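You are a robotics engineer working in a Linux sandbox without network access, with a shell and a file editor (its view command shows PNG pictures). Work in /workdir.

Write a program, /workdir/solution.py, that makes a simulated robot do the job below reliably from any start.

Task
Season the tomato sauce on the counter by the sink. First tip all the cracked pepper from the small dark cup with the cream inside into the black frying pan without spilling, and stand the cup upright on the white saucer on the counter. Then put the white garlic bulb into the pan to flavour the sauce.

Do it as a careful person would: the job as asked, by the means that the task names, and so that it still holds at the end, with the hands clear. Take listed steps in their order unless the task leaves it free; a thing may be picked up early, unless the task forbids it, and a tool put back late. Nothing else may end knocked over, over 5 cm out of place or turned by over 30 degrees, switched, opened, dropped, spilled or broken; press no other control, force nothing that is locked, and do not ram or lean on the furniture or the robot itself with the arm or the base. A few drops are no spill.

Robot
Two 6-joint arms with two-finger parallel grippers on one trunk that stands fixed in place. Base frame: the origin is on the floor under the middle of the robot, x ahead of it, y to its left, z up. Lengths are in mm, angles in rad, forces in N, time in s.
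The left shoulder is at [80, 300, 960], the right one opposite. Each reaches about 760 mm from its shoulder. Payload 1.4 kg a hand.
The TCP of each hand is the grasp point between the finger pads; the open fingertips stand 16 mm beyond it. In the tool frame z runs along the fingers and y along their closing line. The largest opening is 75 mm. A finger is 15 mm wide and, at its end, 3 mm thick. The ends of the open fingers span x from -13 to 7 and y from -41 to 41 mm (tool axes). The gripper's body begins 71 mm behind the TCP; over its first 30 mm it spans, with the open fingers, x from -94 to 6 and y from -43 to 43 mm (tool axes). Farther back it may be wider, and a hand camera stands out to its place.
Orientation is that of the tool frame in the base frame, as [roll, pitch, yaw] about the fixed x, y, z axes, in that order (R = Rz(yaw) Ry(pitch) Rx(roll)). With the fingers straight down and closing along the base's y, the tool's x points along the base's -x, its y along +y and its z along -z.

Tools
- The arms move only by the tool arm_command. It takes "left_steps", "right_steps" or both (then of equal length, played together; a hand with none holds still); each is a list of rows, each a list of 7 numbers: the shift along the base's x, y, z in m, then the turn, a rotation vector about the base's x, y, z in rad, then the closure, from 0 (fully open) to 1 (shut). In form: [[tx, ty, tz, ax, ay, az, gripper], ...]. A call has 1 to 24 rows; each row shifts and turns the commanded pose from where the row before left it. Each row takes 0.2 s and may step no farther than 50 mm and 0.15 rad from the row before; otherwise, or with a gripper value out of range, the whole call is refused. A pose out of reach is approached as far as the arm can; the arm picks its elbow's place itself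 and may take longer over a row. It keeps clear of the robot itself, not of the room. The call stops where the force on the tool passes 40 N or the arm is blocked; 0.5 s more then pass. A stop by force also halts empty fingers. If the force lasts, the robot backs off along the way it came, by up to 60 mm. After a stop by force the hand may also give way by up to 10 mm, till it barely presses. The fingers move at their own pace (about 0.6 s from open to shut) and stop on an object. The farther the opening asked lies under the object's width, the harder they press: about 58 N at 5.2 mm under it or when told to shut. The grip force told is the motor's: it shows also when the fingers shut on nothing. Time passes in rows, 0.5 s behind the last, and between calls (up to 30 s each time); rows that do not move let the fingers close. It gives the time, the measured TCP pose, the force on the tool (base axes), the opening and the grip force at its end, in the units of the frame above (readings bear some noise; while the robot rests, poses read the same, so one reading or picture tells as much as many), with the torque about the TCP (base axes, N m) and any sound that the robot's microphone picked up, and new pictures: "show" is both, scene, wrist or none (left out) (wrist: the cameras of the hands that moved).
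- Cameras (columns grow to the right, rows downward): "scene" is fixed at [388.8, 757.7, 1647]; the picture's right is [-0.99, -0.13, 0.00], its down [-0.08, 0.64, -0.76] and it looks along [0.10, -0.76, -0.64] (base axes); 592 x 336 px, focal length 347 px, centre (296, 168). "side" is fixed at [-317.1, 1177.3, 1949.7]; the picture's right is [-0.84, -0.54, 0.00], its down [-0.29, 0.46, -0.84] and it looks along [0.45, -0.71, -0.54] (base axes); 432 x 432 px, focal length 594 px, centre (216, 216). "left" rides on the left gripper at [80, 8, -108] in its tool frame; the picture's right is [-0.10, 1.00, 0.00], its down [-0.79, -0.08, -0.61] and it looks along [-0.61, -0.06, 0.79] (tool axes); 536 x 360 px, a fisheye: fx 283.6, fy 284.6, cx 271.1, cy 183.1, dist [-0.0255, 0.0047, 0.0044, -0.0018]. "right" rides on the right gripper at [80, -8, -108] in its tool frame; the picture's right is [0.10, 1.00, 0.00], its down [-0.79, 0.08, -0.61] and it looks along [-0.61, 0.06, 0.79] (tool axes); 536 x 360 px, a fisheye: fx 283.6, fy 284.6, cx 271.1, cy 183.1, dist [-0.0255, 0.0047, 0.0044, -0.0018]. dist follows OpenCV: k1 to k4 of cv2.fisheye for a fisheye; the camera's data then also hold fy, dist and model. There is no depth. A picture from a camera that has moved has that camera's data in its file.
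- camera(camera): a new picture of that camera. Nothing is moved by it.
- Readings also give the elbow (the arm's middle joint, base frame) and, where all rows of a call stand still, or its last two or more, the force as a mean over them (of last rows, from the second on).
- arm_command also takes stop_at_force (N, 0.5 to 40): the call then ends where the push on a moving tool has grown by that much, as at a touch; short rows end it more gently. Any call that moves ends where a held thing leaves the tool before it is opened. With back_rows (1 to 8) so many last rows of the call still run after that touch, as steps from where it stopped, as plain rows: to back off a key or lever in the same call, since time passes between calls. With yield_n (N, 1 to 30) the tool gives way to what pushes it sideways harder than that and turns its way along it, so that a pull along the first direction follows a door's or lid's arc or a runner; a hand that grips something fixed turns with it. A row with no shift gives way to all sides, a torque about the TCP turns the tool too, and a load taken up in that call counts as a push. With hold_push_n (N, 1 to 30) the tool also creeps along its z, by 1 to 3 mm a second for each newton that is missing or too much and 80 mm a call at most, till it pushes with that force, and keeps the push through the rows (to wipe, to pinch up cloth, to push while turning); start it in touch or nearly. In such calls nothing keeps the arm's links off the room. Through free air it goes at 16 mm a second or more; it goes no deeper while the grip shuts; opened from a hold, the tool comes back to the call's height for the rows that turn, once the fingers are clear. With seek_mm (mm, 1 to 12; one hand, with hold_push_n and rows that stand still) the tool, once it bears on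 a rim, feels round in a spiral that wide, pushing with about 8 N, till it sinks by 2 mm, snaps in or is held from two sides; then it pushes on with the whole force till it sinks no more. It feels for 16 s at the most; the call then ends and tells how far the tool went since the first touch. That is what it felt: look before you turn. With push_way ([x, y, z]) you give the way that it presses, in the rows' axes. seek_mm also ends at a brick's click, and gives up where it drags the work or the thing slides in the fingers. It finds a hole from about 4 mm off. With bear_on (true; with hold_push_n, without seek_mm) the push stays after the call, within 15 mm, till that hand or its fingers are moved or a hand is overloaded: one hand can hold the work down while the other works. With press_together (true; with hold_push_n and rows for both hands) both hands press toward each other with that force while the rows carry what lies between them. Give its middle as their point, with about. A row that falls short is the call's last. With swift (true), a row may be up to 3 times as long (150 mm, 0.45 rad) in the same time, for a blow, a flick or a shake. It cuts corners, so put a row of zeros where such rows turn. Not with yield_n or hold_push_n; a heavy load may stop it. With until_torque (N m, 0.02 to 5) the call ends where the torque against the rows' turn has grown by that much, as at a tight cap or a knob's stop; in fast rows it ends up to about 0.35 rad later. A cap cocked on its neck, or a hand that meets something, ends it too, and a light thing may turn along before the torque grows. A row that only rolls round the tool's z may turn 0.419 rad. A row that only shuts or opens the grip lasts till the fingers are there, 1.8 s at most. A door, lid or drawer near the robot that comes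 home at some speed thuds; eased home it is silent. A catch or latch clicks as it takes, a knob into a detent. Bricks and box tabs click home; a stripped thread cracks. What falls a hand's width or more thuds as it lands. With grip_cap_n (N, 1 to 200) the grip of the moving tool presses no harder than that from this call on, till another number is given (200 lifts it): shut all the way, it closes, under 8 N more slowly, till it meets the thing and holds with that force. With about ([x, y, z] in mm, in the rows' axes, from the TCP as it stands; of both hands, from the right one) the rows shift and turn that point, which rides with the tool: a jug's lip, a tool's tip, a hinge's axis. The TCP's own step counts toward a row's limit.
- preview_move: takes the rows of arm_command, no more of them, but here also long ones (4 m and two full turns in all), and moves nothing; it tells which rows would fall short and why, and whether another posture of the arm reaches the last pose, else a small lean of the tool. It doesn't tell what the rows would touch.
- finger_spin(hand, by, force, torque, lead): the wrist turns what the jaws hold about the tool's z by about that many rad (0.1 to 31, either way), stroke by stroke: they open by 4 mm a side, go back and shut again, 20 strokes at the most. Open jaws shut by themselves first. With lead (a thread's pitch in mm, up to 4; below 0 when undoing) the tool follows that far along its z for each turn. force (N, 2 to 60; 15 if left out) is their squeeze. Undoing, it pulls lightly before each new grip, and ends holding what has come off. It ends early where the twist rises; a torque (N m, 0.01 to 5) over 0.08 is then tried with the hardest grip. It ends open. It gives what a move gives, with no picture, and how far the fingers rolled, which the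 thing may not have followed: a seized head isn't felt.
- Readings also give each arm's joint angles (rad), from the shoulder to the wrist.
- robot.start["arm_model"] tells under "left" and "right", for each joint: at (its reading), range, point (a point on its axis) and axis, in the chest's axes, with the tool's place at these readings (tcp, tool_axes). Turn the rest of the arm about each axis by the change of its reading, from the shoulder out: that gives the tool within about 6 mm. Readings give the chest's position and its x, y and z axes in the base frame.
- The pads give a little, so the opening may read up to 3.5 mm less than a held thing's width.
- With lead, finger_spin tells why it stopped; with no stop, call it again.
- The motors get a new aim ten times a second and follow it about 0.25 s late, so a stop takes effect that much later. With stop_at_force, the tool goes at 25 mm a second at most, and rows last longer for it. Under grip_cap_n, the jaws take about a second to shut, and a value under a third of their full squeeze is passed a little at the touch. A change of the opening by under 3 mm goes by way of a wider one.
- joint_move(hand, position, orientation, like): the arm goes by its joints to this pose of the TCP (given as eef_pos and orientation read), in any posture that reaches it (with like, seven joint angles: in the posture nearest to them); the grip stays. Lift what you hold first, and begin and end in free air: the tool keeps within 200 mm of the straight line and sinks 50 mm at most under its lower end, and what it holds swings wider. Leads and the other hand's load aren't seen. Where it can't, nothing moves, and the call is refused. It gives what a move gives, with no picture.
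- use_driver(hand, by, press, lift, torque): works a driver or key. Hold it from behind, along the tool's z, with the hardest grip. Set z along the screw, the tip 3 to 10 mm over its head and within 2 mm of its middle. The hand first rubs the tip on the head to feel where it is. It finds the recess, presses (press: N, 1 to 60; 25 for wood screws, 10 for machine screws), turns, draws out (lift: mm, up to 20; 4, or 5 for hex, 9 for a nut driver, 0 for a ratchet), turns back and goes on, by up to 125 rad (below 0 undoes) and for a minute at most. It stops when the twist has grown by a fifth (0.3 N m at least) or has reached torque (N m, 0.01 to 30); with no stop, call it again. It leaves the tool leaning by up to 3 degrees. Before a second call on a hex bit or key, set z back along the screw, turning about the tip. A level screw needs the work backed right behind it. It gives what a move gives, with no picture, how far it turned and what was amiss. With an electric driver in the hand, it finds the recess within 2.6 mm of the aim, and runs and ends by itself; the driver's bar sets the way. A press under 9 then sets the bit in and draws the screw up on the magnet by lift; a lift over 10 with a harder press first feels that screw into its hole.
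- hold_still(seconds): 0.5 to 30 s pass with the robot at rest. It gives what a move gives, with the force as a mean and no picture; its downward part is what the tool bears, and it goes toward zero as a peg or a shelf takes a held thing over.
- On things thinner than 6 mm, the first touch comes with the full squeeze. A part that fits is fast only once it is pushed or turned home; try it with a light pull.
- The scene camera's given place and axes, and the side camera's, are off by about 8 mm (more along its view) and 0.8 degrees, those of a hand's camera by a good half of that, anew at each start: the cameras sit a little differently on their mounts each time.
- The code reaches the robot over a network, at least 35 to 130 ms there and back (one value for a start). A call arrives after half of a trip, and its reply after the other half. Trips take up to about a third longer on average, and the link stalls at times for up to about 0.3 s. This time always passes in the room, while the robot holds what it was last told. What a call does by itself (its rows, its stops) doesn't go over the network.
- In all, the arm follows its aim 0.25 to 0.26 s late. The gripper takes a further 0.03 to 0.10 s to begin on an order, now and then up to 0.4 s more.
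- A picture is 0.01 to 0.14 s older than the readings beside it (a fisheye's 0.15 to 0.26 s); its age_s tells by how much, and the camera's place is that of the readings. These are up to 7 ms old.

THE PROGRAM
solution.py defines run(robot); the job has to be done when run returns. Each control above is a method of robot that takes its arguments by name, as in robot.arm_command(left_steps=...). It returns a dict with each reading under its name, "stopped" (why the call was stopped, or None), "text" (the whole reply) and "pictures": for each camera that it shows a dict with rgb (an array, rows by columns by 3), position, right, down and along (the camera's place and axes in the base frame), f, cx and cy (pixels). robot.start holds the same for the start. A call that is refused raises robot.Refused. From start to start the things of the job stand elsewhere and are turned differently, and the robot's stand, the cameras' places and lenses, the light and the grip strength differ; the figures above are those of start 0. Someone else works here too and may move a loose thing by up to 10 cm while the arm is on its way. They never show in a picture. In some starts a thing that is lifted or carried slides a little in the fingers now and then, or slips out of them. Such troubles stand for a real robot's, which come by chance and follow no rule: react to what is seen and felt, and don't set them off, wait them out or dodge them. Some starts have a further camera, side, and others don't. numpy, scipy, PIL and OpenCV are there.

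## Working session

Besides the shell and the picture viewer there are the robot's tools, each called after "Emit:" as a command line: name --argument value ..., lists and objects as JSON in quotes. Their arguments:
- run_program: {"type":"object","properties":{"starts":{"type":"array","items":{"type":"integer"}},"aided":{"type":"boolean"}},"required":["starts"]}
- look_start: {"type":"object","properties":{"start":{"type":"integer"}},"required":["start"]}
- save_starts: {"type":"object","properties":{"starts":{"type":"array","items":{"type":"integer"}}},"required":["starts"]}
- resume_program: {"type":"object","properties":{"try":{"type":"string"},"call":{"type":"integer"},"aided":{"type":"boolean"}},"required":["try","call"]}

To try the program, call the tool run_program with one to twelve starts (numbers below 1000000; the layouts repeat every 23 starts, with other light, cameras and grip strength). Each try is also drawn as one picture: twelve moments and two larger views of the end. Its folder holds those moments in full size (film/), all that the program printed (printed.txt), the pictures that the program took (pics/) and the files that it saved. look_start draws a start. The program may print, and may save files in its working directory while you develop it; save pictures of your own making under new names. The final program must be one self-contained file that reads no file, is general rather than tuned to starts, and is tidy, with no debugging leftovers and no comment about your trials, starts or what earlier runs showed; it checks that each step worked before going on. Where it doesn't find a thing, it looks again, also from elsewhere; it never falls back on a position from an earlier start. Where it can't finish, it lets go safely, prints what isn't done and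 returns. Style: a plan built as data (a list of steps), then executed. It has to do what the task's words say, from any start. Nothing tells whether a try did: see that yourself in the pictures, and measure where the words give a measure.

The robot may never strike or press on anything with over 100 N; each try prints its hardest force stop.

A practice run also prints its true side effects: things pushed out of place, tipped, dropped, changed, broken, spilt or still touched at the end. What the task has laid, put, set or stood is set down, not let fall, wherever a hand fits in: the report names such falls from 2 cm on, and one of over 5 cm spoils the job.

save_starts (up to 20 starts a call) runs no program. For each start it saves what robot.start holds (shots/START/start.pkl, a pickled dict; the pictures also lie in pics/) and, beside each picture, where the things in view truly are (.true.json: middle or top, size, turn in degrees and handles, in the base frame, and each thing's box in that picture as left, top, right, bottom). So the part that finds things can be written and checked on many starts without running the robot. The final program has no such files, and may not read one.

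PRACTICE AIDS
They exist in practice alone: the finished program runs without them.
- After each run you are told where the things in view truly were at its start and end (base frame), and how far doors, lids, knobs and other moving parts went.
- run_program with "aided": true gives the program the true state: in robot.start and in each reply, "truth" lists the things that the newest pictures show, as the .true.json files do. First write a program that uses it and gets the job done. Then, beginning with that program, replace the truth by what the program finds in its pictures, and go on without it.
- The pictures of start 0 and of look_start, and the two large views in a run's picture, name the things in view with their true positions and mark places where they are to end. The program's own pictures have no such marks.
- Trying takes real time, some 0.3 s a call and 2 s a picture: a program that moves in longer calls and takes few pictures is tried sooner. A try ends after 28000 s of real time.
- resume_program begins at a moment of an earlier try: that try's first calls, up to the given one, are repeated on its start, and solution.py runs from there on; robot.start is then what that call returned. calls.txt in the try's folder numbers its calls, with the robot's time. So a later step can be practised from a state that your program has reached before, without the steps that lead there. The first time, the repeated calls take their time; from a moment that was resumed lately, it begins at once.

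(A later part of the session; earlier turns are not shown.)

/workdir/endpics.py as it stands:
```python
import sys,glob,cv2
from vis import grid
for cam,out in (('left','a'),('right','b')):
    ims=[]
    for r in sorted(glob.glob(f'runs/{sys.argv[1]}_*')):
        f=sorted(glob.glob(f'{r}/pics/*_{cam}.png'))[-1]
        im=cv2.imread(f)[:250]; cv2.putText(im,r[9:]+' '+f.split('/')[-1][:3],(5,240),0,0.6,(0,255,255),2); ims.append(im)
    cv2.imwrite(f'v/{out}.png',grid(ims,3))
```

Emit:
run_program --starts '[161,162,163,164,165,166,167,168,169,170,171,178]'

```text
start 161: the program ran to its end; ended at 75 s after 49 calls; force stops 0; side effects: none; picture: runs/042_start161/film.png
truly, at the start (base frame, mm): pepper cup middle [636.0, 183.0, 895.0], turned 168.0 degrees; frying pan middle [655.0, -170.0, 928.0], turned -35.0 degrees; saucer middle [460.0, 248.0, 882.0], turned -94.0 degrees; garlic bulb middle [535.0, -310.0, 896.0], turned -90.0 degrees; dishwasher start button middle [412.0, -330.0, 751.0], slid to -0.0 (shut 0.0, open 2.0); dishwasher program dial middle [403.0, -50.0, 757.0], turned to 0.0 degrees (shut 0.0, open 240.0); dishwasher power button middle [412.0, 10.0, 751.0], slid to -0.0 (shut 0.0, open 2.0); lower oven mode dial middle [384.0, -629.0, 989.0], turned to 0.0 degrees (shut 0.0, open 270.0); sponge middle [750.0, 280.0, 886.0]
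truly, at the end (base frame, mm): pepper cup middle [464.0, 249.0, 909.0], turned 175.0 degrees; frying pan middle [655.0, -170.0, 928.0], turned -35.0 degrees; saucer middle [460.0, 248.0, 882.0], turned -94.0 degrees; garlic bulb middle [512.0, -115.0, 909.0], turned -18.0 degrees; dishwasher start button middle [412.0, -330.0, 751.0], slid to -0.0 (shut 0.0, open 2.0); dishwasher program dial middle [403.0, -50.0, 757.0], turned to 0.0 degrees (shut 0.0, open 240.0); dishwasher power button middle [412.0, 10.0, 751.0], slid to -0.0 (shut 0.0, open 2.0); lower oven mode dial middle [384.0, -629.0, 989.0], turned to 0.0 degrees (shut 0.0, open 270.0)
truly, parts that move: dishwasher start button slides from 0 (shut) to 2 (open) mm: -0 at the start, -0 to -0 on the way, -0 at the end; dishwasher program dial turns from 0 (shut) to 240 (open) degrees: 0 at the start, 0 to 0 on the way, 0 at the end; dishwasher power button slides from 0 (shut) to 2 (open) mm: -0 at the start, -0 to -0 on the way, -0 at the end; lower oven mode dial turns from 0 (shut) to 270 (open) degrees: 0 at the start, 0 to 0 on the way, 0 at the end; dish soap pump slides from 0 (shut) to 13 (open) mm: -0 at the start, -0 to -0 on the way, -0 at the end; dishwasher door turns from 0 (shut) to 88 (open) degrees: -0 at the start, -0 to -0 on the way, -0 at the end
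Done: the pepper is in the pan.
Done: the cup stands on the saucer.
Done: the garlic is in the pan.

start 162: the program ran to its end; ended at 74 s after 48 calls; force stops 0; side effects: none; picture: runs/042_start162/film.png
truly, at the start (base frame, mm): pepper cup middle [660.0, 208.0, 895.0], turned -90.0 degrees; frying pan middle [690.0, -82.0, 928.0], turned -35.0 degrees; saucer middle [510.0, 258.0, 882.0], turned -90.0 degrees; garlic bulb middle [570.0, -222.0, 896.0], turned -90.0 degrees; dishwasher start button middle [412.0, -280.0, 751.0], slid to -0.0 (shut 0.0, open 2.0); dishwasher power button middle [412.0, 60.0, 751.0], slid to -0.0 (shut 0.0, open 2.0); dishwasher program dial middle [403.0, 0.0, 757.0], turned to 0.0 degrees (shut 0.0, open 240.0); sponge middle [750.0, 330.0, 886.0]
truly, at the end (base frame, mm): pepper cup middle [516.0, 261.0, 909.0], turned -83.0 degrees; frying pan middle [690.0, -82.0, 928.0], turned -35.0 degrees; saucer middle [510.0, 258.0, 882.0], turned -90.0 degrees; garlic bulb middle [543.0, -35.0, 908.0], turned -93.0 degrees; dishwasher start button middle [412.0, -280.0, 751.0], slid to -0.0 (shut 0.0, open 2.0); dishwasher power button middle [412.0, 60.0, 751.0], slid to -0.0 (shut 0.0, open 2.0); dishwasher program dial middle [403.0, 0.0, 757.0], turned to 0.0 degrees (shut 0.0, open 240.0)
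truly, parts that move: dishwasher start button slides from 0 (shut) to 2 (open) mm: -0 at the start, -0 to -0 on the way, -0 at the end; dishwasher power button slides from 0 (shut) to 2 (open) mm: -0 at the start, -0 to -0 on the way, -0 at the end; dishwasher program dial turns from 0 (shut) to 240 (open) degrees: 0 at the start, 0 to 0 on the way, 0 at the end; lower oven mode dial turns from 0 (shut) to 270 (open) degrees: 0 at the start, 0 to 0 on the way, 0 at the end; dish soap pump slides from 0 (shut) to 13 (open) mm: -0 at the start, -0 to -0 on the way, -0 at the end; dishwasher door turns from 0 (shut) to 88 (open) degrees: -0 at the start, -0 to -0 on the way, -0 at the end
Done: the pepper is in the pan.
Done: the cup stands on the saucer.
Done: the garlic is in the pan.

start 163: the program ran to its end; ended at 74 s after 49 calls; force stops 0; side effects: none; picture: runs/042_start163/film.png
truly, at the start (base frame, mm): pepper cup middle [597.0, 177.0, 895.0], turned 101.0 degrees; frying pan middle [627.0, -170.0, 928.0], turned -35.0 degrees; saucer middle [447.0, 170.0, 882.0], turned -90.0 degrees; garlic bulb middle [507.0, -310.0, 896.0], turned -90.0 degrees; dishwasher start button middle [412.0, -330.0, 751.0], slid to -0.0 (shut 0.0, open 2.0); dishwasher program dial middle [403.0, -50.0, 757.0], turned to 0.0 degrees (shut 0.0, open 240.0); dishwasher power button middle [412.0, 10.0, 751.0], slid to -0.0 (shut 0.0, open 2.0); lower oven mode dial middle [384.0, -629.0, 989.0], turned to 0.0 degrees (shut 0.0, open 270.0); sponge middle [750.0, 280.0, 886.0]
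truly, at the end (base frame, mm): pepper cup middle [449.0, 170.0, 909.0], turned 106.0 degrees; frying pan middle [627.0, -170.0, 928.0], turned -35.0 degrees; saucer middle [447.0, 170.0, 882.0], turned -90.0 degrees; garlic bulb middle [499.0, -119.0, 909.0], turned -20.0 degrees; dishwasher start button middle [412.0, -330.0, 751.0], slid to -0.0 (shut 0.0, open 2.0); dishwasher program dial middle [403.0, -50.0, 757.0], turned to 0.0 degrees (shut 0.0, open 240.0); dishwasher power button middle [412.0, 10.0, 751.0], slid to -0.0 (shut 0.0, open 2.0); lower oven mode dial middle [384.0, -629.0, 989.0], turned to 0.0 degrees (shut 0.0, open 270.0)
truly, parts that move: dishwasher start button slides from 0 (shut) to 2 (open) mm: -0 at the start, -0 to -0 on the way, -0 at the end; dishwasher program dial turns from 0 (shut) to 240 (open) degrees: 0 at the start, 0 to 0 on the way, 0 at the end; dishwasher power button slides from 0 (shut) to 2 (open) mm: -0 at the start, -0 to -0 on the way, -0 at the end; lower oven mode dial turns from 0 (shut) to 270 (open) degrees: 0 at the start, 0 to 0 on the way, 0 at the end; dish soap pump slides from 0 (shut) to 13 (open) mm: -0 at the start, -0 to -0 on the way, -0 at the end; dishwasher door turns from 0 (shut) to 88 (open) degrees: -0 at the start, -0 to -0 on the way, -0 at the end
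Done: the pepper is in the pan.
Done: the cup stands on the saucer.
Done: the garlic is in the pan.

start 164: the program ran to its end; ended at 73 s after 48 calls; force stops 0; side effects: none; picture: runs/042_start164/film.png
truly, at the start (base frame, mm): pepper cup middle [610.0, 175.0, 895.0], turned -90.0 degrees; frying pan middle [640.0, -115.0, 928.0], turned -35.0 degrees; saucer middle [460.0, 225.0, 882.0], turned -90.0 degrees; garlic bulb middle [525.0, -264.0, 896.0], turned -90.0 degrees; dishwasher start button middle [362.0, -330.0, 751.0], slid to -0.0 (shut 0.0, open 2.0); dishwasher program dial middle [353.0, -50.0, 757.0], turned to 0.0 degrees (shut 0.0, open 240.0); dishwasher power button middle [362.0, 10.0, 751.0], slid to -0.0 (shut 0.0, open 2.0); lower oven mode dial middle [334.0, -629.0, 989.0], turned to 0.0 degrees (shut 0.0, open 270.0); sponge middle [700.0, 280.0, 886.0]
truly, at the end (base frame, mm): pepper cup middle [473.0, 222.0, 909.0], turned -67.0 degrees; frying pan middle [640.0, -115.0, 928.0], turned -35.0 degrees; saucer middle [460.0, 225.0, 882.0], turned -90.0 degrees; garlic bulb middle [501.0, -61.0, 908.0], turned -91.0 degrees; dishwasher start button middle [362.0, -330.0, 751.0], slid to -0.0 (shut 0.0, open 2.0); dishwasher program dial middle [353.0, -50.0, 757.0], turned to 0.0 degrees (shut 0.0, open 240.0); dishwasher power button middle [362.0, 10.0, 751.0], slid to -0.0 (shut 0.0, open 2.0); sponge middle [700.0, 280.0, 886.0]
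truly, parts that move: dishwasher start button slides from 0 (shut) to 2 (open) mm: -0 at the start, -0 to -0 on the way, -0 at the end; dishwasher program dial turns from 0 (shut) to 240 (open) degrees: 0 at the start, 0 to 0 on the way, 0 at the end; dishwasher power button slides from 0 (shut) to 2 (open) mm: -0 at the start, -0 to -0 on the way, -0 at the end; lower oven mode dial turns from 0 (shut) to 270 (open) degrees: 0 at the start, 0 to 0 on the way, 0 at the end; dish soap pump slides from 0 (shut) to 13 (open) mm: -0 at the start, -0 to -0 on the way, -0 at the end; dishwasher door turns from 0 (shut) to 88 (open) degrees: -0 at the start, -0 to -0 on the way, -0 at the end
Done: the pepper is in the pan.
Done: the cup stands on the saucer.
Done: the garlic is in the pan.

start 165: the program ran to its end; ended at 75 s after 48 calls; force stops 0; side effects: none; picture: runs/042_start165/film.png
truly, at the start (base frame, mm): pepper cup middle [724.0, 221.0, 895.0], turned 179.0 degrees; frying pan middle [713.0, -120.0, 928.0], turned -35.0 degrees; saucer middle [481.0, 289.0, 882.0], turned -110.0 degrees; garlic bulb middle [593.0, -260.0, 896.0], turned -90.0 degrees; dishwasher start button middle [362.0, -280.0, 751.0], slid to -0.0 (shut 0.0, open 2.0); dishwasher power button middle [362.0, 60.0, 751.0], slid to -0.0 (shut 0.0, open 2.0); lower oven mode dial middle [334.0, -579.0, 989.0], turned to 0.0 degrees (shut 0.0, open 270.0); dishwasher program dial middle [353.0, 0.0, 757.0], turned to 0.0 degrees (shut 0.0, open 240.0); sponge middle [700.0, 330.0, 886.0]
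truly, at the end (base frame, mm): pepper cup middle [482.0, 285.0, 909.0], turned 154.0 degrees; frying pan middle [713.0, -120.0, 928.0], turned -35.0 degrees; saucer middle [481.0, 289.0, 882.0], turned -110.0 degrees; garlic bulb middle [564.0, -73.0, 907.0], turned 1.0 degrees; dishwasher start button middle [362.0, -280.0, 751.0], slid to -0.0 (shut 0.0, open 2.0); lower oven mode dial middle [334.0, -579.0, 989.0], turned to 0.0 degrees (shut 0.0, open 270.0); dishwasher program dial middle [353.0, 0.0, 757.0], turned to 0.0 degrees (shut 0.0, open 240.0); dishwasher power button middle [362.0, 60.0, 751.0], slid to -0.0 (shut 0.0, open 2.0); sponge middle [700.0, 330.0, 886.0]
truly, parts that move: dishwasher start button slides from 0 (shut) to 2 (open) mm: -0 at the start, -0 to -0 on the way, -0 at the end; dishwasher power button slides from 0 (shut) to 2 (open) mm: -0 at the start, -0 to -0 on the way, -0 at the end; lower oven mode dial turns from 0 (shut) to 270 (open) degrees: 0 at the start, 0 to 0 on the way, 0 at the end; dishwasher program dial turns from 0 (shut) to 240 (open) degrees: 0 at the start, 0 to 0 on the way, 0 at the end; dish soap pump slides from 0 (shut) to 13 (open) mm: -0 at the start, -0 to -0 on the way, -0 at the end
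Done: the pepper is in the pan.
Done: the cup stands on the saucer.
Done: the garlic is in the pan.

start 166: the program ran to its end; ended at 75 s after 48 calls; force stops 0; side effects: none; picture: runs/042_start166/film.png
truly, at the start (base frame, mm): pepper cup middle [660.0, 184.0, 895.0], turned -90.0 degrees; frying pan middle [690.0, -106.0, 928.0], turned -35.0 degrees; saucer middle [510.0, 234.0, 882.0], turned -90.0 degrees; garlic bulb middle [580.0, -263.0, 896.0], turned -90.0 degrees; dishwasher start button middle [412.0, -330.0, 751.0], slid to -0.0 (shut 0.0, open 2.0); dishwasher program dial middle [403.0, -50.0, 757.0], turned to 0.0 degrees (shut 0.0, open 240.0); dishwasher power button middle [412.0, 10.0, 751.0], slid to -0.0 (shut 0.0, open 2.0); lower oven mode dial middle [384.0, -629.0, 989.0], turned to 0.0 degrees (shut 0.0, open 270.0); sponge middle [750.0, 280.0, 886.0]
truly, at the end (base frame, mm): pepper cup middle [512.0, 232.0, 909.0], turned -87.0 degrees; frying pan middle [690.0, -106.0, 928.0], turned -35.0 degrees; saucer middle [510.0, 234.0, 882.0], turned -90.0 degrees; garlic bulb middle [537.0, -54.0, 907.0], turned -97.0 degrees; dishwasher start button middle [412.0, -330.0, 751.0], slid to -0.0 (shut 0.0, open 2.0); dishwasher program dial middle [403.0, -50.0, 757.0], turned to 0.0 degrees (shut 0.0, open 240.0); dishwasher power button middle [412.0, 10.0, 751.0], slid to -0.0 (shut 0.0, open 2.0); lower oven mode dial middle [384.0, -629.0, 989.0], turned to 0.0 degrees (shut 0.0, open 270.0)
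truly, parts that move: dishwasher start button slides from 0 (shut) to 2 (open) mm: -0 at the start, -0 to -0 on the way, -0 at the end; dishwasher program dial turns from 0 (shut) to 240 (open) degrees: 0 at the start, 0 to 0 on the way, 0 at the end; dishwasher power button slides from 0 (shut) to 2 (open) mm: -0 at the start, -0 to -0 on the way, -0 at the end; lower oven mode dial turns from 0 (shut) to 270 (open) degrees: 0 at the start, 0 to 0 on the way, 0 at the end; dish soap pump slides from 0 (shut) to 13 (open) mm: -0 at the start, -0 to -0 on the way, -0 at the end; dishwasher door turns from 0 (shut) to 88 (open) degrees: -0 at the start, -0 to -0 on the way, -0 at the end
Done: the pepper is in the pan.
Done: the cup stands on the saucer.
Done: the garlic is in the pan.

start 167: the program ran to its end; ended at 74 s after 47 calls; force stops 0; side effects: none; picture: runs/042_start167/film.png
truly, at the start (base frame, mm): pepper cup middle [648.0, 233.0, 895.0], turned -87.0 degrees; frying pan middle [679.0, -120.0, 928.0], turned -35.0 degrees; saucer middle [456.0, 344.0, 882.0], turned 172.0 degrees; garlic bulb middle [559.0, -260.0, 896.0], turned -90.0 degrees; dishwasher start button middle [362.0, -280.0, 751.0], slid to -0.0 (shut 0.0, open 2.0); dishwasher power button middle [362.0, 60.0, 751.0], slid to -0.0 (shut 0.0, open 2.0); dishwasher program dial middle [353.0, 0.0, 757.0], turned to 0.0 degrees (shut 0.0, open 240.0); sponge middle [700.0, 330.0, 886.0]
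truly, at the end (base frame, mm): pepper cup middle [460.0, 341.0, 909.0], turned -121.0 degrees; frying pan middle [679.0, -120.0, 928.0], turned -35.0 degrees; saucer middle [456.0, 344.0, 882.0], turned 172.0 degrees; garlic bulb middle [527.0, -80.0, 907.0], turned -20.0 degrees; dishwasher start button middle [362.0, -280.0, 751.0], slid to -0.0 (shut 0.0, open 2.0); dishwasher program dial middle [353.0, 0.0, 757.0], turned to 0.0 degrees (shut 0.0, open 240.0); dishwasher power button middle [362.0, 60.0, 751.0], slid to -0.0 (shut 0.0, open 2.0); sponge middle [700.0, 330.0, 886.0]
truly, parts that move: dishwasher start button slides from 0 (shut) to 2 (open) mm: -0 at the start, -0 to -0 on the way, -0 at the end; dishwasher power button slides from 0 (shut) to 2 (open) mm: -0 at the start, -0 to -0 on the way, -0 at the end; dishwasher program dial turns from 0 (shut) to 240 (open) degrees: 0 at the start, 0 to 0 on the way, 0 at the end; lower oven mode dial turns from 0 (shut) to 270 (open) degrees: 0 at the start, 0 to 0 on the way, 0 at the end; dish soap pump slides from 0 (shut) to 13 (open) mm: -0 at the start, -0 to -0 on the way, -0 at the end
Done: the pepper is in the pan.
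Done: the cup stands on the saucer.
Done: the garlic is in the pan.

start 168: the program ran to its end; ended at 79 s after 51 calls; force stops 0; side effects: none; picture: runs/042_start168/film.png
truly, at the start (base frame, mm): pepper cup middle [723.0, 229.0, 895.0], turned 80.0 degrees; frying pan middle [708.0, -120.0, 928.0], turned -35.0 degrees; saucer middle [489.0, 319.0, 882.0], turned -101.0 degrees; garlic bulb middle [588.0, -260.0, 896.0], turned -90.0 degrees; dishwasher start button middle [362.0, -280.0, 751.0], slid to -0.0 (shut 0.0, open 2.0); dishwasher power button middle [362.0, 60.0, 751.0], slid to -0.0 (shut 0.0, open 2.0); dishwasher program dial middle [353.0, 0.0, 757.0], turned to 0.0 degrees (shut 0.0, open 240.0); sponge middle [700.0, 330.0, 886.0]
truly, at the end (base frame, mm): pepper cup middle [497.0, 320.0, 909.0], turned 39.0 degrees; frying pan middle [708.0, -120.0, 928.0], turned -35.0 degrees; saucer middle [489.0, 319.0, 882.0], turned -101.0 degrees; garlic bulb middle [559.0, -76.0, 907.0], turned -27.0 degrees; dishwasher start button middle [362.0, -280.0, 751.0], slid to -0.0 (shut 0.0, open 2.0); lower oven mode dial middle [334.0, -579.0, 989.0], turned to 0.0 degrees (shut 0.0, open 270.0); dishwasher program dial middle [353.0, 0.0, 757.0], turned to 0.0 degrees (shut 0.0, open 240.0); dishwasher power button middle [362.0, 60.0, 751.0], slid to -0.0 (shut 0.0, open 2.0); sponge middle [700.0, 330.0, 886.0]
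truly, parts that move: dishwasher start button slides from 0 (shut) to 2 (open) mm: -0 at the start, -0 to -0 on the way, -0 at the end; dishwasher power button slides from 0 (shut) to 2 (open) mm: -0 at the start, -0 to -0 on the way, -0 at the end; dishwasher program dial turns from 0 (shut) to 240 (open) degrees: 0 at the start, 0 to 0 on the way, 0 at the end; dish soap pump slides from 0 (shut) to 13 (open) mm: -0 at the start, -0 to -0 on the way, -0 at the end; lower oven mode dial turns from 0 (shut) to 270 (open) degrees: 0 at the start, 0 to 0 on the way, 0 at the end
Done: the pepper is in the pan.
Done: the cup stands on the saucer.
Done: the garlic is in the pan.

start 169: the program ran to its end; ended at 71 s after 46 calls; force stops 0; side effects: none; picture: runs/042_start169/film.png
truly, at the start (base frame, mm): pepper cup middle [594.0, 190.0, 895.0], turned 127.0 degrees; frying pan middle [590.0, -162.0, 928.0], turned -35.0 degrees; saucer middle [410.0, 178.0, 882.0], turned -90.0 degrees; garlic bulb middle [470.0, -302.0, 896.0], turned -90.0 degrees; dishwasher start button middle [312.0, -280.0, 751.0], slid to -0.0 (shut 0.0, open 2.0); lower oven mode dial middle [284.0, -579.0, 989.0], turned to 0.0 degrees (shut 0.0, open 270.0)
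truly, at the end (base frame, mm): pepper cup middle [412.0, 173.0, 909.0], turned 125.0 degrees; frying pan middle [590.0, -162.0, 928.0], turned -35.0 degrees; saucer middle [410.0, 178.0, 882.0], turned -90.0 degrees; garlic bulb middle [455.0, -124.0, 908.0], turned -7.0 degrees; sponge middle [650.0, 330.0, 886.0]; dishwasher program dial middle [303.0, 0.0, 757.0], turned to 0.0 degrees (shut 0.0, open 240.0)
truly, parts that move: dishwasher start button slides from 0 (shut) to 2 (open) mm: -0 at the start, -0 to -0 on the way, -0 at the end; lower oven mode dial turns from 0 (shut) to 270 (open) degrees: 0 at the start, 0 to 0 on the way, 0 at the end; dishwasher power button slides from 0 (shut) to 2 (open) mm: -0 at the start, -0 to -0 on the way, -0 at the end; dishwasher program dial turns from 0 (shut) to 240 (open) degrees: 0 at the start, 0 to 0 on the way, 0 at the end; dish soap pump slides from 0 (shut) to 13 (open) mm: -0 at the start, -0 to -0 on the way, -0 at the end
Done: the pepper is in the pan.
Done: the cup stands on the saucer.
Done: the garlic is in the pan.

start 170: the program ran to its end; ended at 72 s after 49 calls; force stops 0; side effects: none; picture: runs/042_start170/film.png
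truly, at the start (base frame, mm): pepper cup middle [660.0, 176.0, 895.0], turned -90.0 degrees; frying pan middle [690.0, -114.0, 928.0], turned -35.0 degrees; saucer middle [510.0, 226.0, 882.0], turned -90.0 degrees; garlic bulb middle [575.0, -263.0, 896.0], turned -90.0 degrees; dishwasher start button middle [412.0, -330.0, 751.0], slid to -0.0 (shut 0.0, open 2.0); dishwasher program dial middle [403.0, -50.0, 757.0], turned to 0.0 degrees (shut 0.0, open 240.0); dishwasher power button middle [412.0, 10.0, 751.0], slid to -0.0 (shut 0.0, open 2.0); sponge middle [750.0, 280.0, 886.0]
truly, at the end (base frame, mm): pepper cup middle [513.0, 222.0, 909.0], turned -86.0 degrees; frying pan middle [690.0, -114.0, 928.0], turned -35.0 degrees; saucer middle [510.0, 226.0, 882.0], turned -90.0 degrees; garlic bulb middle [537.0, -62.0, 907.0], turned -92.0 degrees; dishwasher start button middle [412.0, -330.0, 751.0], slid to -0.0 (shut 0.0, open 2.0); dishwasher program dial middle [403.0, -50.0, 757.0], turned to 0.0 degrees (shut 0.0, open 240.0); dishwasher power button middle [412.0, 10.0, 751.0], slid to -0.0 (shut 0.0, open 2.0)
truly, parts that move: dishwasher start button slides from 0 (shut) to 2 (open) mm: -0 at the start, -0 to -0 on the way, -0 at the end; dishwasher program dial turns from 0 (shut) to 240 (open) degrees: 0 at the start, 0 to 0 on the way, 0 at the end; dishwasher power button slides from 0 (shut) to 2 (open) mm: -0 at the start, -0 to -0 on the way, -0 at the end; dish soap pump slides from 0 (shut) to 13 (open) mm: -0 at the start, -0 to -0 on the way, -0 at the end; lower oven mode dial turns from 0 (shut) to 270 (open) degrees: 0 at the start, 0 to 0 on the way, 0 at the end; dishwasher door turns from 0 (shut) to 88 (open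) degrees: -0 at the start, -0 to -0 on the way, -0 at the end
Done: the pepper is in the pan.
Done: the cup stands on the saucer.
Done: the garlic is in the pan.

start 171: the program ran to its end; ended at 70 s after 47 calls; force stops 0; side effects: none; picture: runs/042_start171/film.png
truly, at the start (base frame, mm): pepper cup middle [538.0, 214.0, 895.0], turned -87.0 degrees; frying pan middle [554.0, -170.0, 928.0], turned -35.0 degrees; saucer middle [374.0, 170.0, 882.0], turned -90.0 degrees; garlic bulb middle [434.0, -310.0, 896.0], turned -90.0 degrees; sponge middle [650.0, 280.0, 886.0]; dishwasher program dial middle [303.0, -50.0, 757.0], turned to 0.0 degrees (shut 0.0, open 240.0)
truly, at the end (base frame, mm): pepper cup middle [382.0, 164.0, 909.0], turned -84.0 degrees; frying pan middle [554.0, -170.0, 928.0], turned -35.0 degrees; saucer middle [374.0, 170.0, 882.0], turned -90.0 degrees; garlic bulb middle [424.0, -119.0, 909.0], turned -2.0 degrees; dishwasher start button middle [312.0, -330.0, 751.0], slid to -0.0 (shut 0.0, open 2.0); dishwasher program dial middle [303.0, -50.0, 757.0], turned to 0.0 degrees (shut 0.0, open 240.0); sponge middle [650.0, 280.0, 886.0]; lower oven mode dial middle [284.0, -629.0, 989.0], turned to 0.0 degrees (shut 0.0, open 270.0)
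truly, parts that move: dishwasher program dial turns from 0 (shut) to 240 (open) degrees: 0 at the start, 0 to 0 on the way, 0 at the end; dish soap pump slides from 0 (shut) to 13 (open) mm: -0 at the start, -0 to -0 on the way, -0 at the end; lower oven mode dial turns from 0 (shut) to 270 (open) degrees: 0 at the start, 0 to 0 on the way, 0 at the end; dishwasher door turns from 0 (shut) to 88 (open) degrees: -0 at the start, -0 to -0 on the way, -0 at the end; dishwasher start button slides from 0 (shut) to 2 (open) mm: -0 at the start, -0 to -0 on the way, -0 at the end
Done: the pepper is in the pan.
Done: the cup stands on the saucer.
Done: the garlic is in the pan.

start 178: the program ran to its end; ended at 78 s after 49 calls; force stops 0; side effects: none; picture: runs/042_start178/film.png
truly, at the start (base frame, mm): pepper cup middle [682.0, 70.0, 895.0], turned -90.0 degrees; frying pan middle [712.0, -220.0, 928.0], turned -35.0 degrees; saucer middle [462.0, 219.0, 882.0], turned -121.0 degrees; garlic bulb middle [592.0, -360.0, 896.0], turned -90.0 degrees; dishwasher start button middle [362.0, -380.0, 751.0], slid to -0.0 (shut 0.0, open 2.0); dishwasher program dial middle [353.0, -100.0, 757.0], turned to 0.0 degrees (shut 0.0, open 240.0); dishwasher power button middle [362.0, -40.0, 751.0], slid to -0.0 (shut 0.0, open 2.0); sponge middle [700.0, 230.0, 886.0]
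truly, at the end (base frame, mm): pepper cup middle [463.0, 217.0, 909.0], turned -104.0 degrees; frying pan middle [712.0, -220.0, 928.0], turned -35.0 degrees; saucer middle [462.0, 219.0, 882.0], turned -121.0 degrees; garlic bulb middle [577.0, -165.0, 909.0], turned -42.0 degrees; dishwasher program dial middle [353.0, -100.0, 757.0], turned to 0.0 degrees (shut 0.0, open 240.0); dishwasher start button middle [362.0, -380.0, 751.0], slid to -0.0 (shut 0.0, open 2.0); dishwasher power button middle [362.0, -40.0, 751.0], slid to -0.0 (shut 0.0, open 2.0); sponge middle [700.0, 230.0, 886.0]
truly, parts that move: dishwasher start button slides from 0 (shut) to 2 (open) mm: -0 at the start, -0 to -0 on the way, -0 at the end; dishwasher program dial turns from 0 (shut) to 240 (open) degrees: 0 at the start, 0 to 0 on the way, 0 at the end; dishwasher power button slides from 0 (shut) to 2 (open) mm: -0 at the start, -0 to -0 on the way, -0 at the end; dish soap pump slides from 0 (shut) to 13 (open) mm: -0 at the start, -0 to -0 on the way, -0 at the end; lower oven mode dial turns from 0 (shut) to 270 (open) degrees: 0 at the start, 0 to 0 on the way, 0 at the end
Done: the pepper is in the pan.
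Done: the cup stands on the saucer.
Done: the garlic is in the pan.
```

```bash
cd /workdir && python endpics.py 042 && ls -la v/a.png v/b.png && cmp solution.py final_candidate_3.py && wc solution.py
```

```text
-rw-r--r-- 1 agent agent 2414150 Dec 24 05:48 v/a.png
-rw-r--r-- 1 agent agent 2573256 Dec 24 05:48 v/b.png
 1052  6180 50083 solution.py
```

View /workdir/v/a.png

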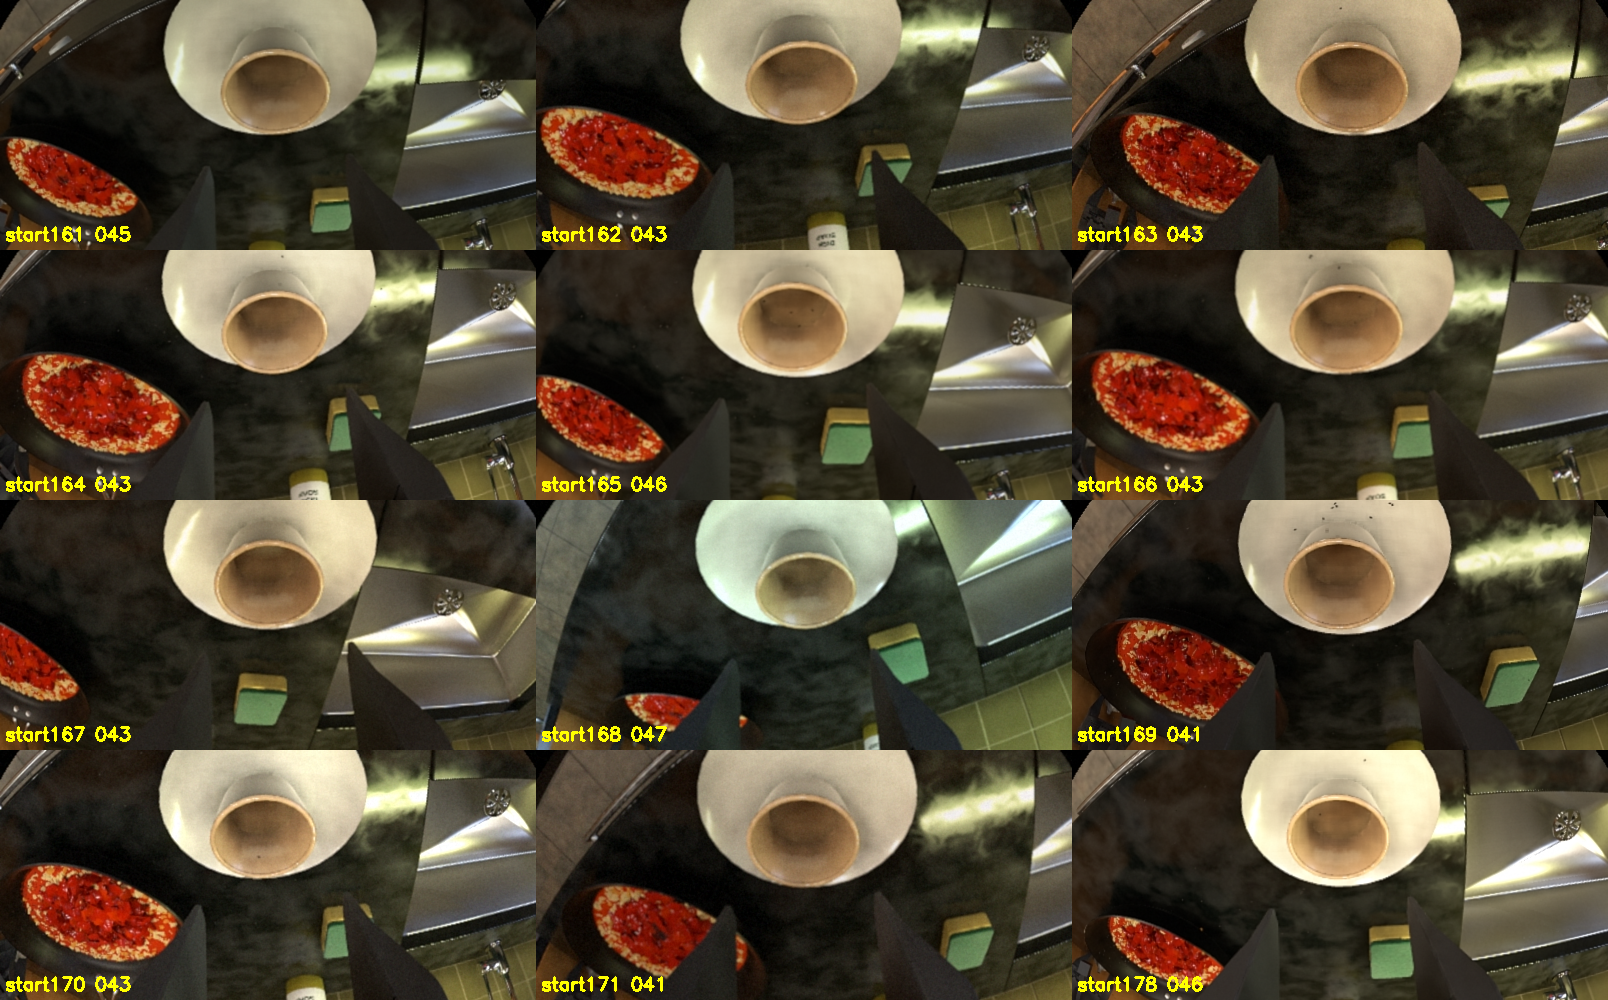

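View /workdir/v/b.png

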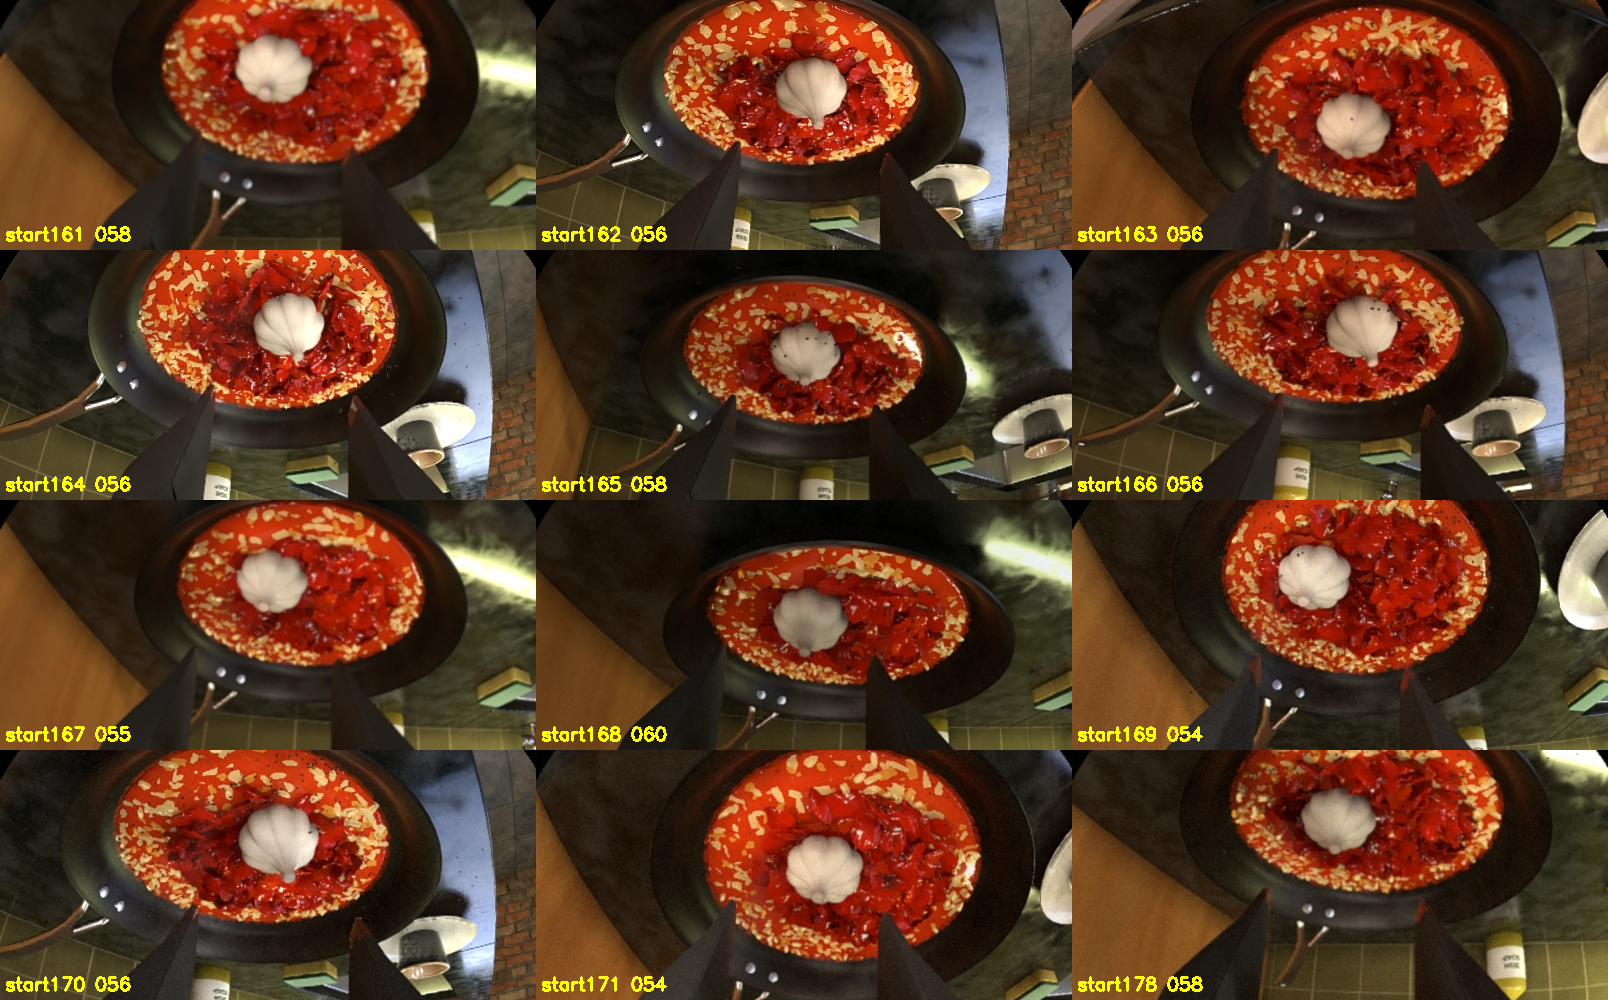

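```bash
cd /workdir && cat endpics.py && ls -d */042* 2>/dev/null | head -20; ls | head -80
```

```text
import sys,glob,cv2
from vis import grid
for cam,out in (('left','a'),('right','b')):
    ims=[]
    for r in sorted(glob.glob(f'runs/{sys.argv[1]}_*')):
        f=sorted(glob.glob(f'{r}/pics/*_{cam}.png'))[-1]
        im=cv2.imread(f)[:250]; cv2.putText(im,r[9:]+' '+f.split('/')[-1][:3],(5,240),0,0.6,(0,255,255),2); ims.append(im)
    cv2.imwrite(f'v/{out}.png',grid(ims,3))
runs/042_start161
runs/042_start162
runs/042_start163
runs/042_start164
runs/042_start165
runs/042_start166
runs/042_start167
runs/042_start168
runs/042_start169
runs/042_start170
runs/042_start171
runs/042_start178
aims.py
alltop.py
both.py
build.sh
cast.py
cast2.py
cast3.py
churn.py
cols.py
crop.py
data.py
dbg.py
dbg2.py
endpics.py
ev.py
ev2.py
ex.py
exlib.py
fac.py
fake.py
final_candidate_1.py
final_candidate_2.py
final_candidate_3.py
fing.py
holds.py
joints.py
kin.py
level.py
lips.py
log.pkl
low.py
misses.py
mk14.py
mkexp.py
mkset.py
mont.py
mount.py
mount2.py
mount3.py
mounts.pk
mountset.pk
moves.py
p1.py
p2.py
pans.py
pep.py
pick.py
pics
pinch.py
png.py
pourlog.py
pourplan.py
raw.py
res.py
res2.py
res3.py
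res4.py
runs
sagp.py
seen.py
seq.py
sets
sharp.py
shots
show.py
slides.py
solution.py
specks.py
src
src_v1
src_v2
src_v3
src_v4
start0
sub.py
t1.py
t10.py
t11.py
t12.py
t13.py
```

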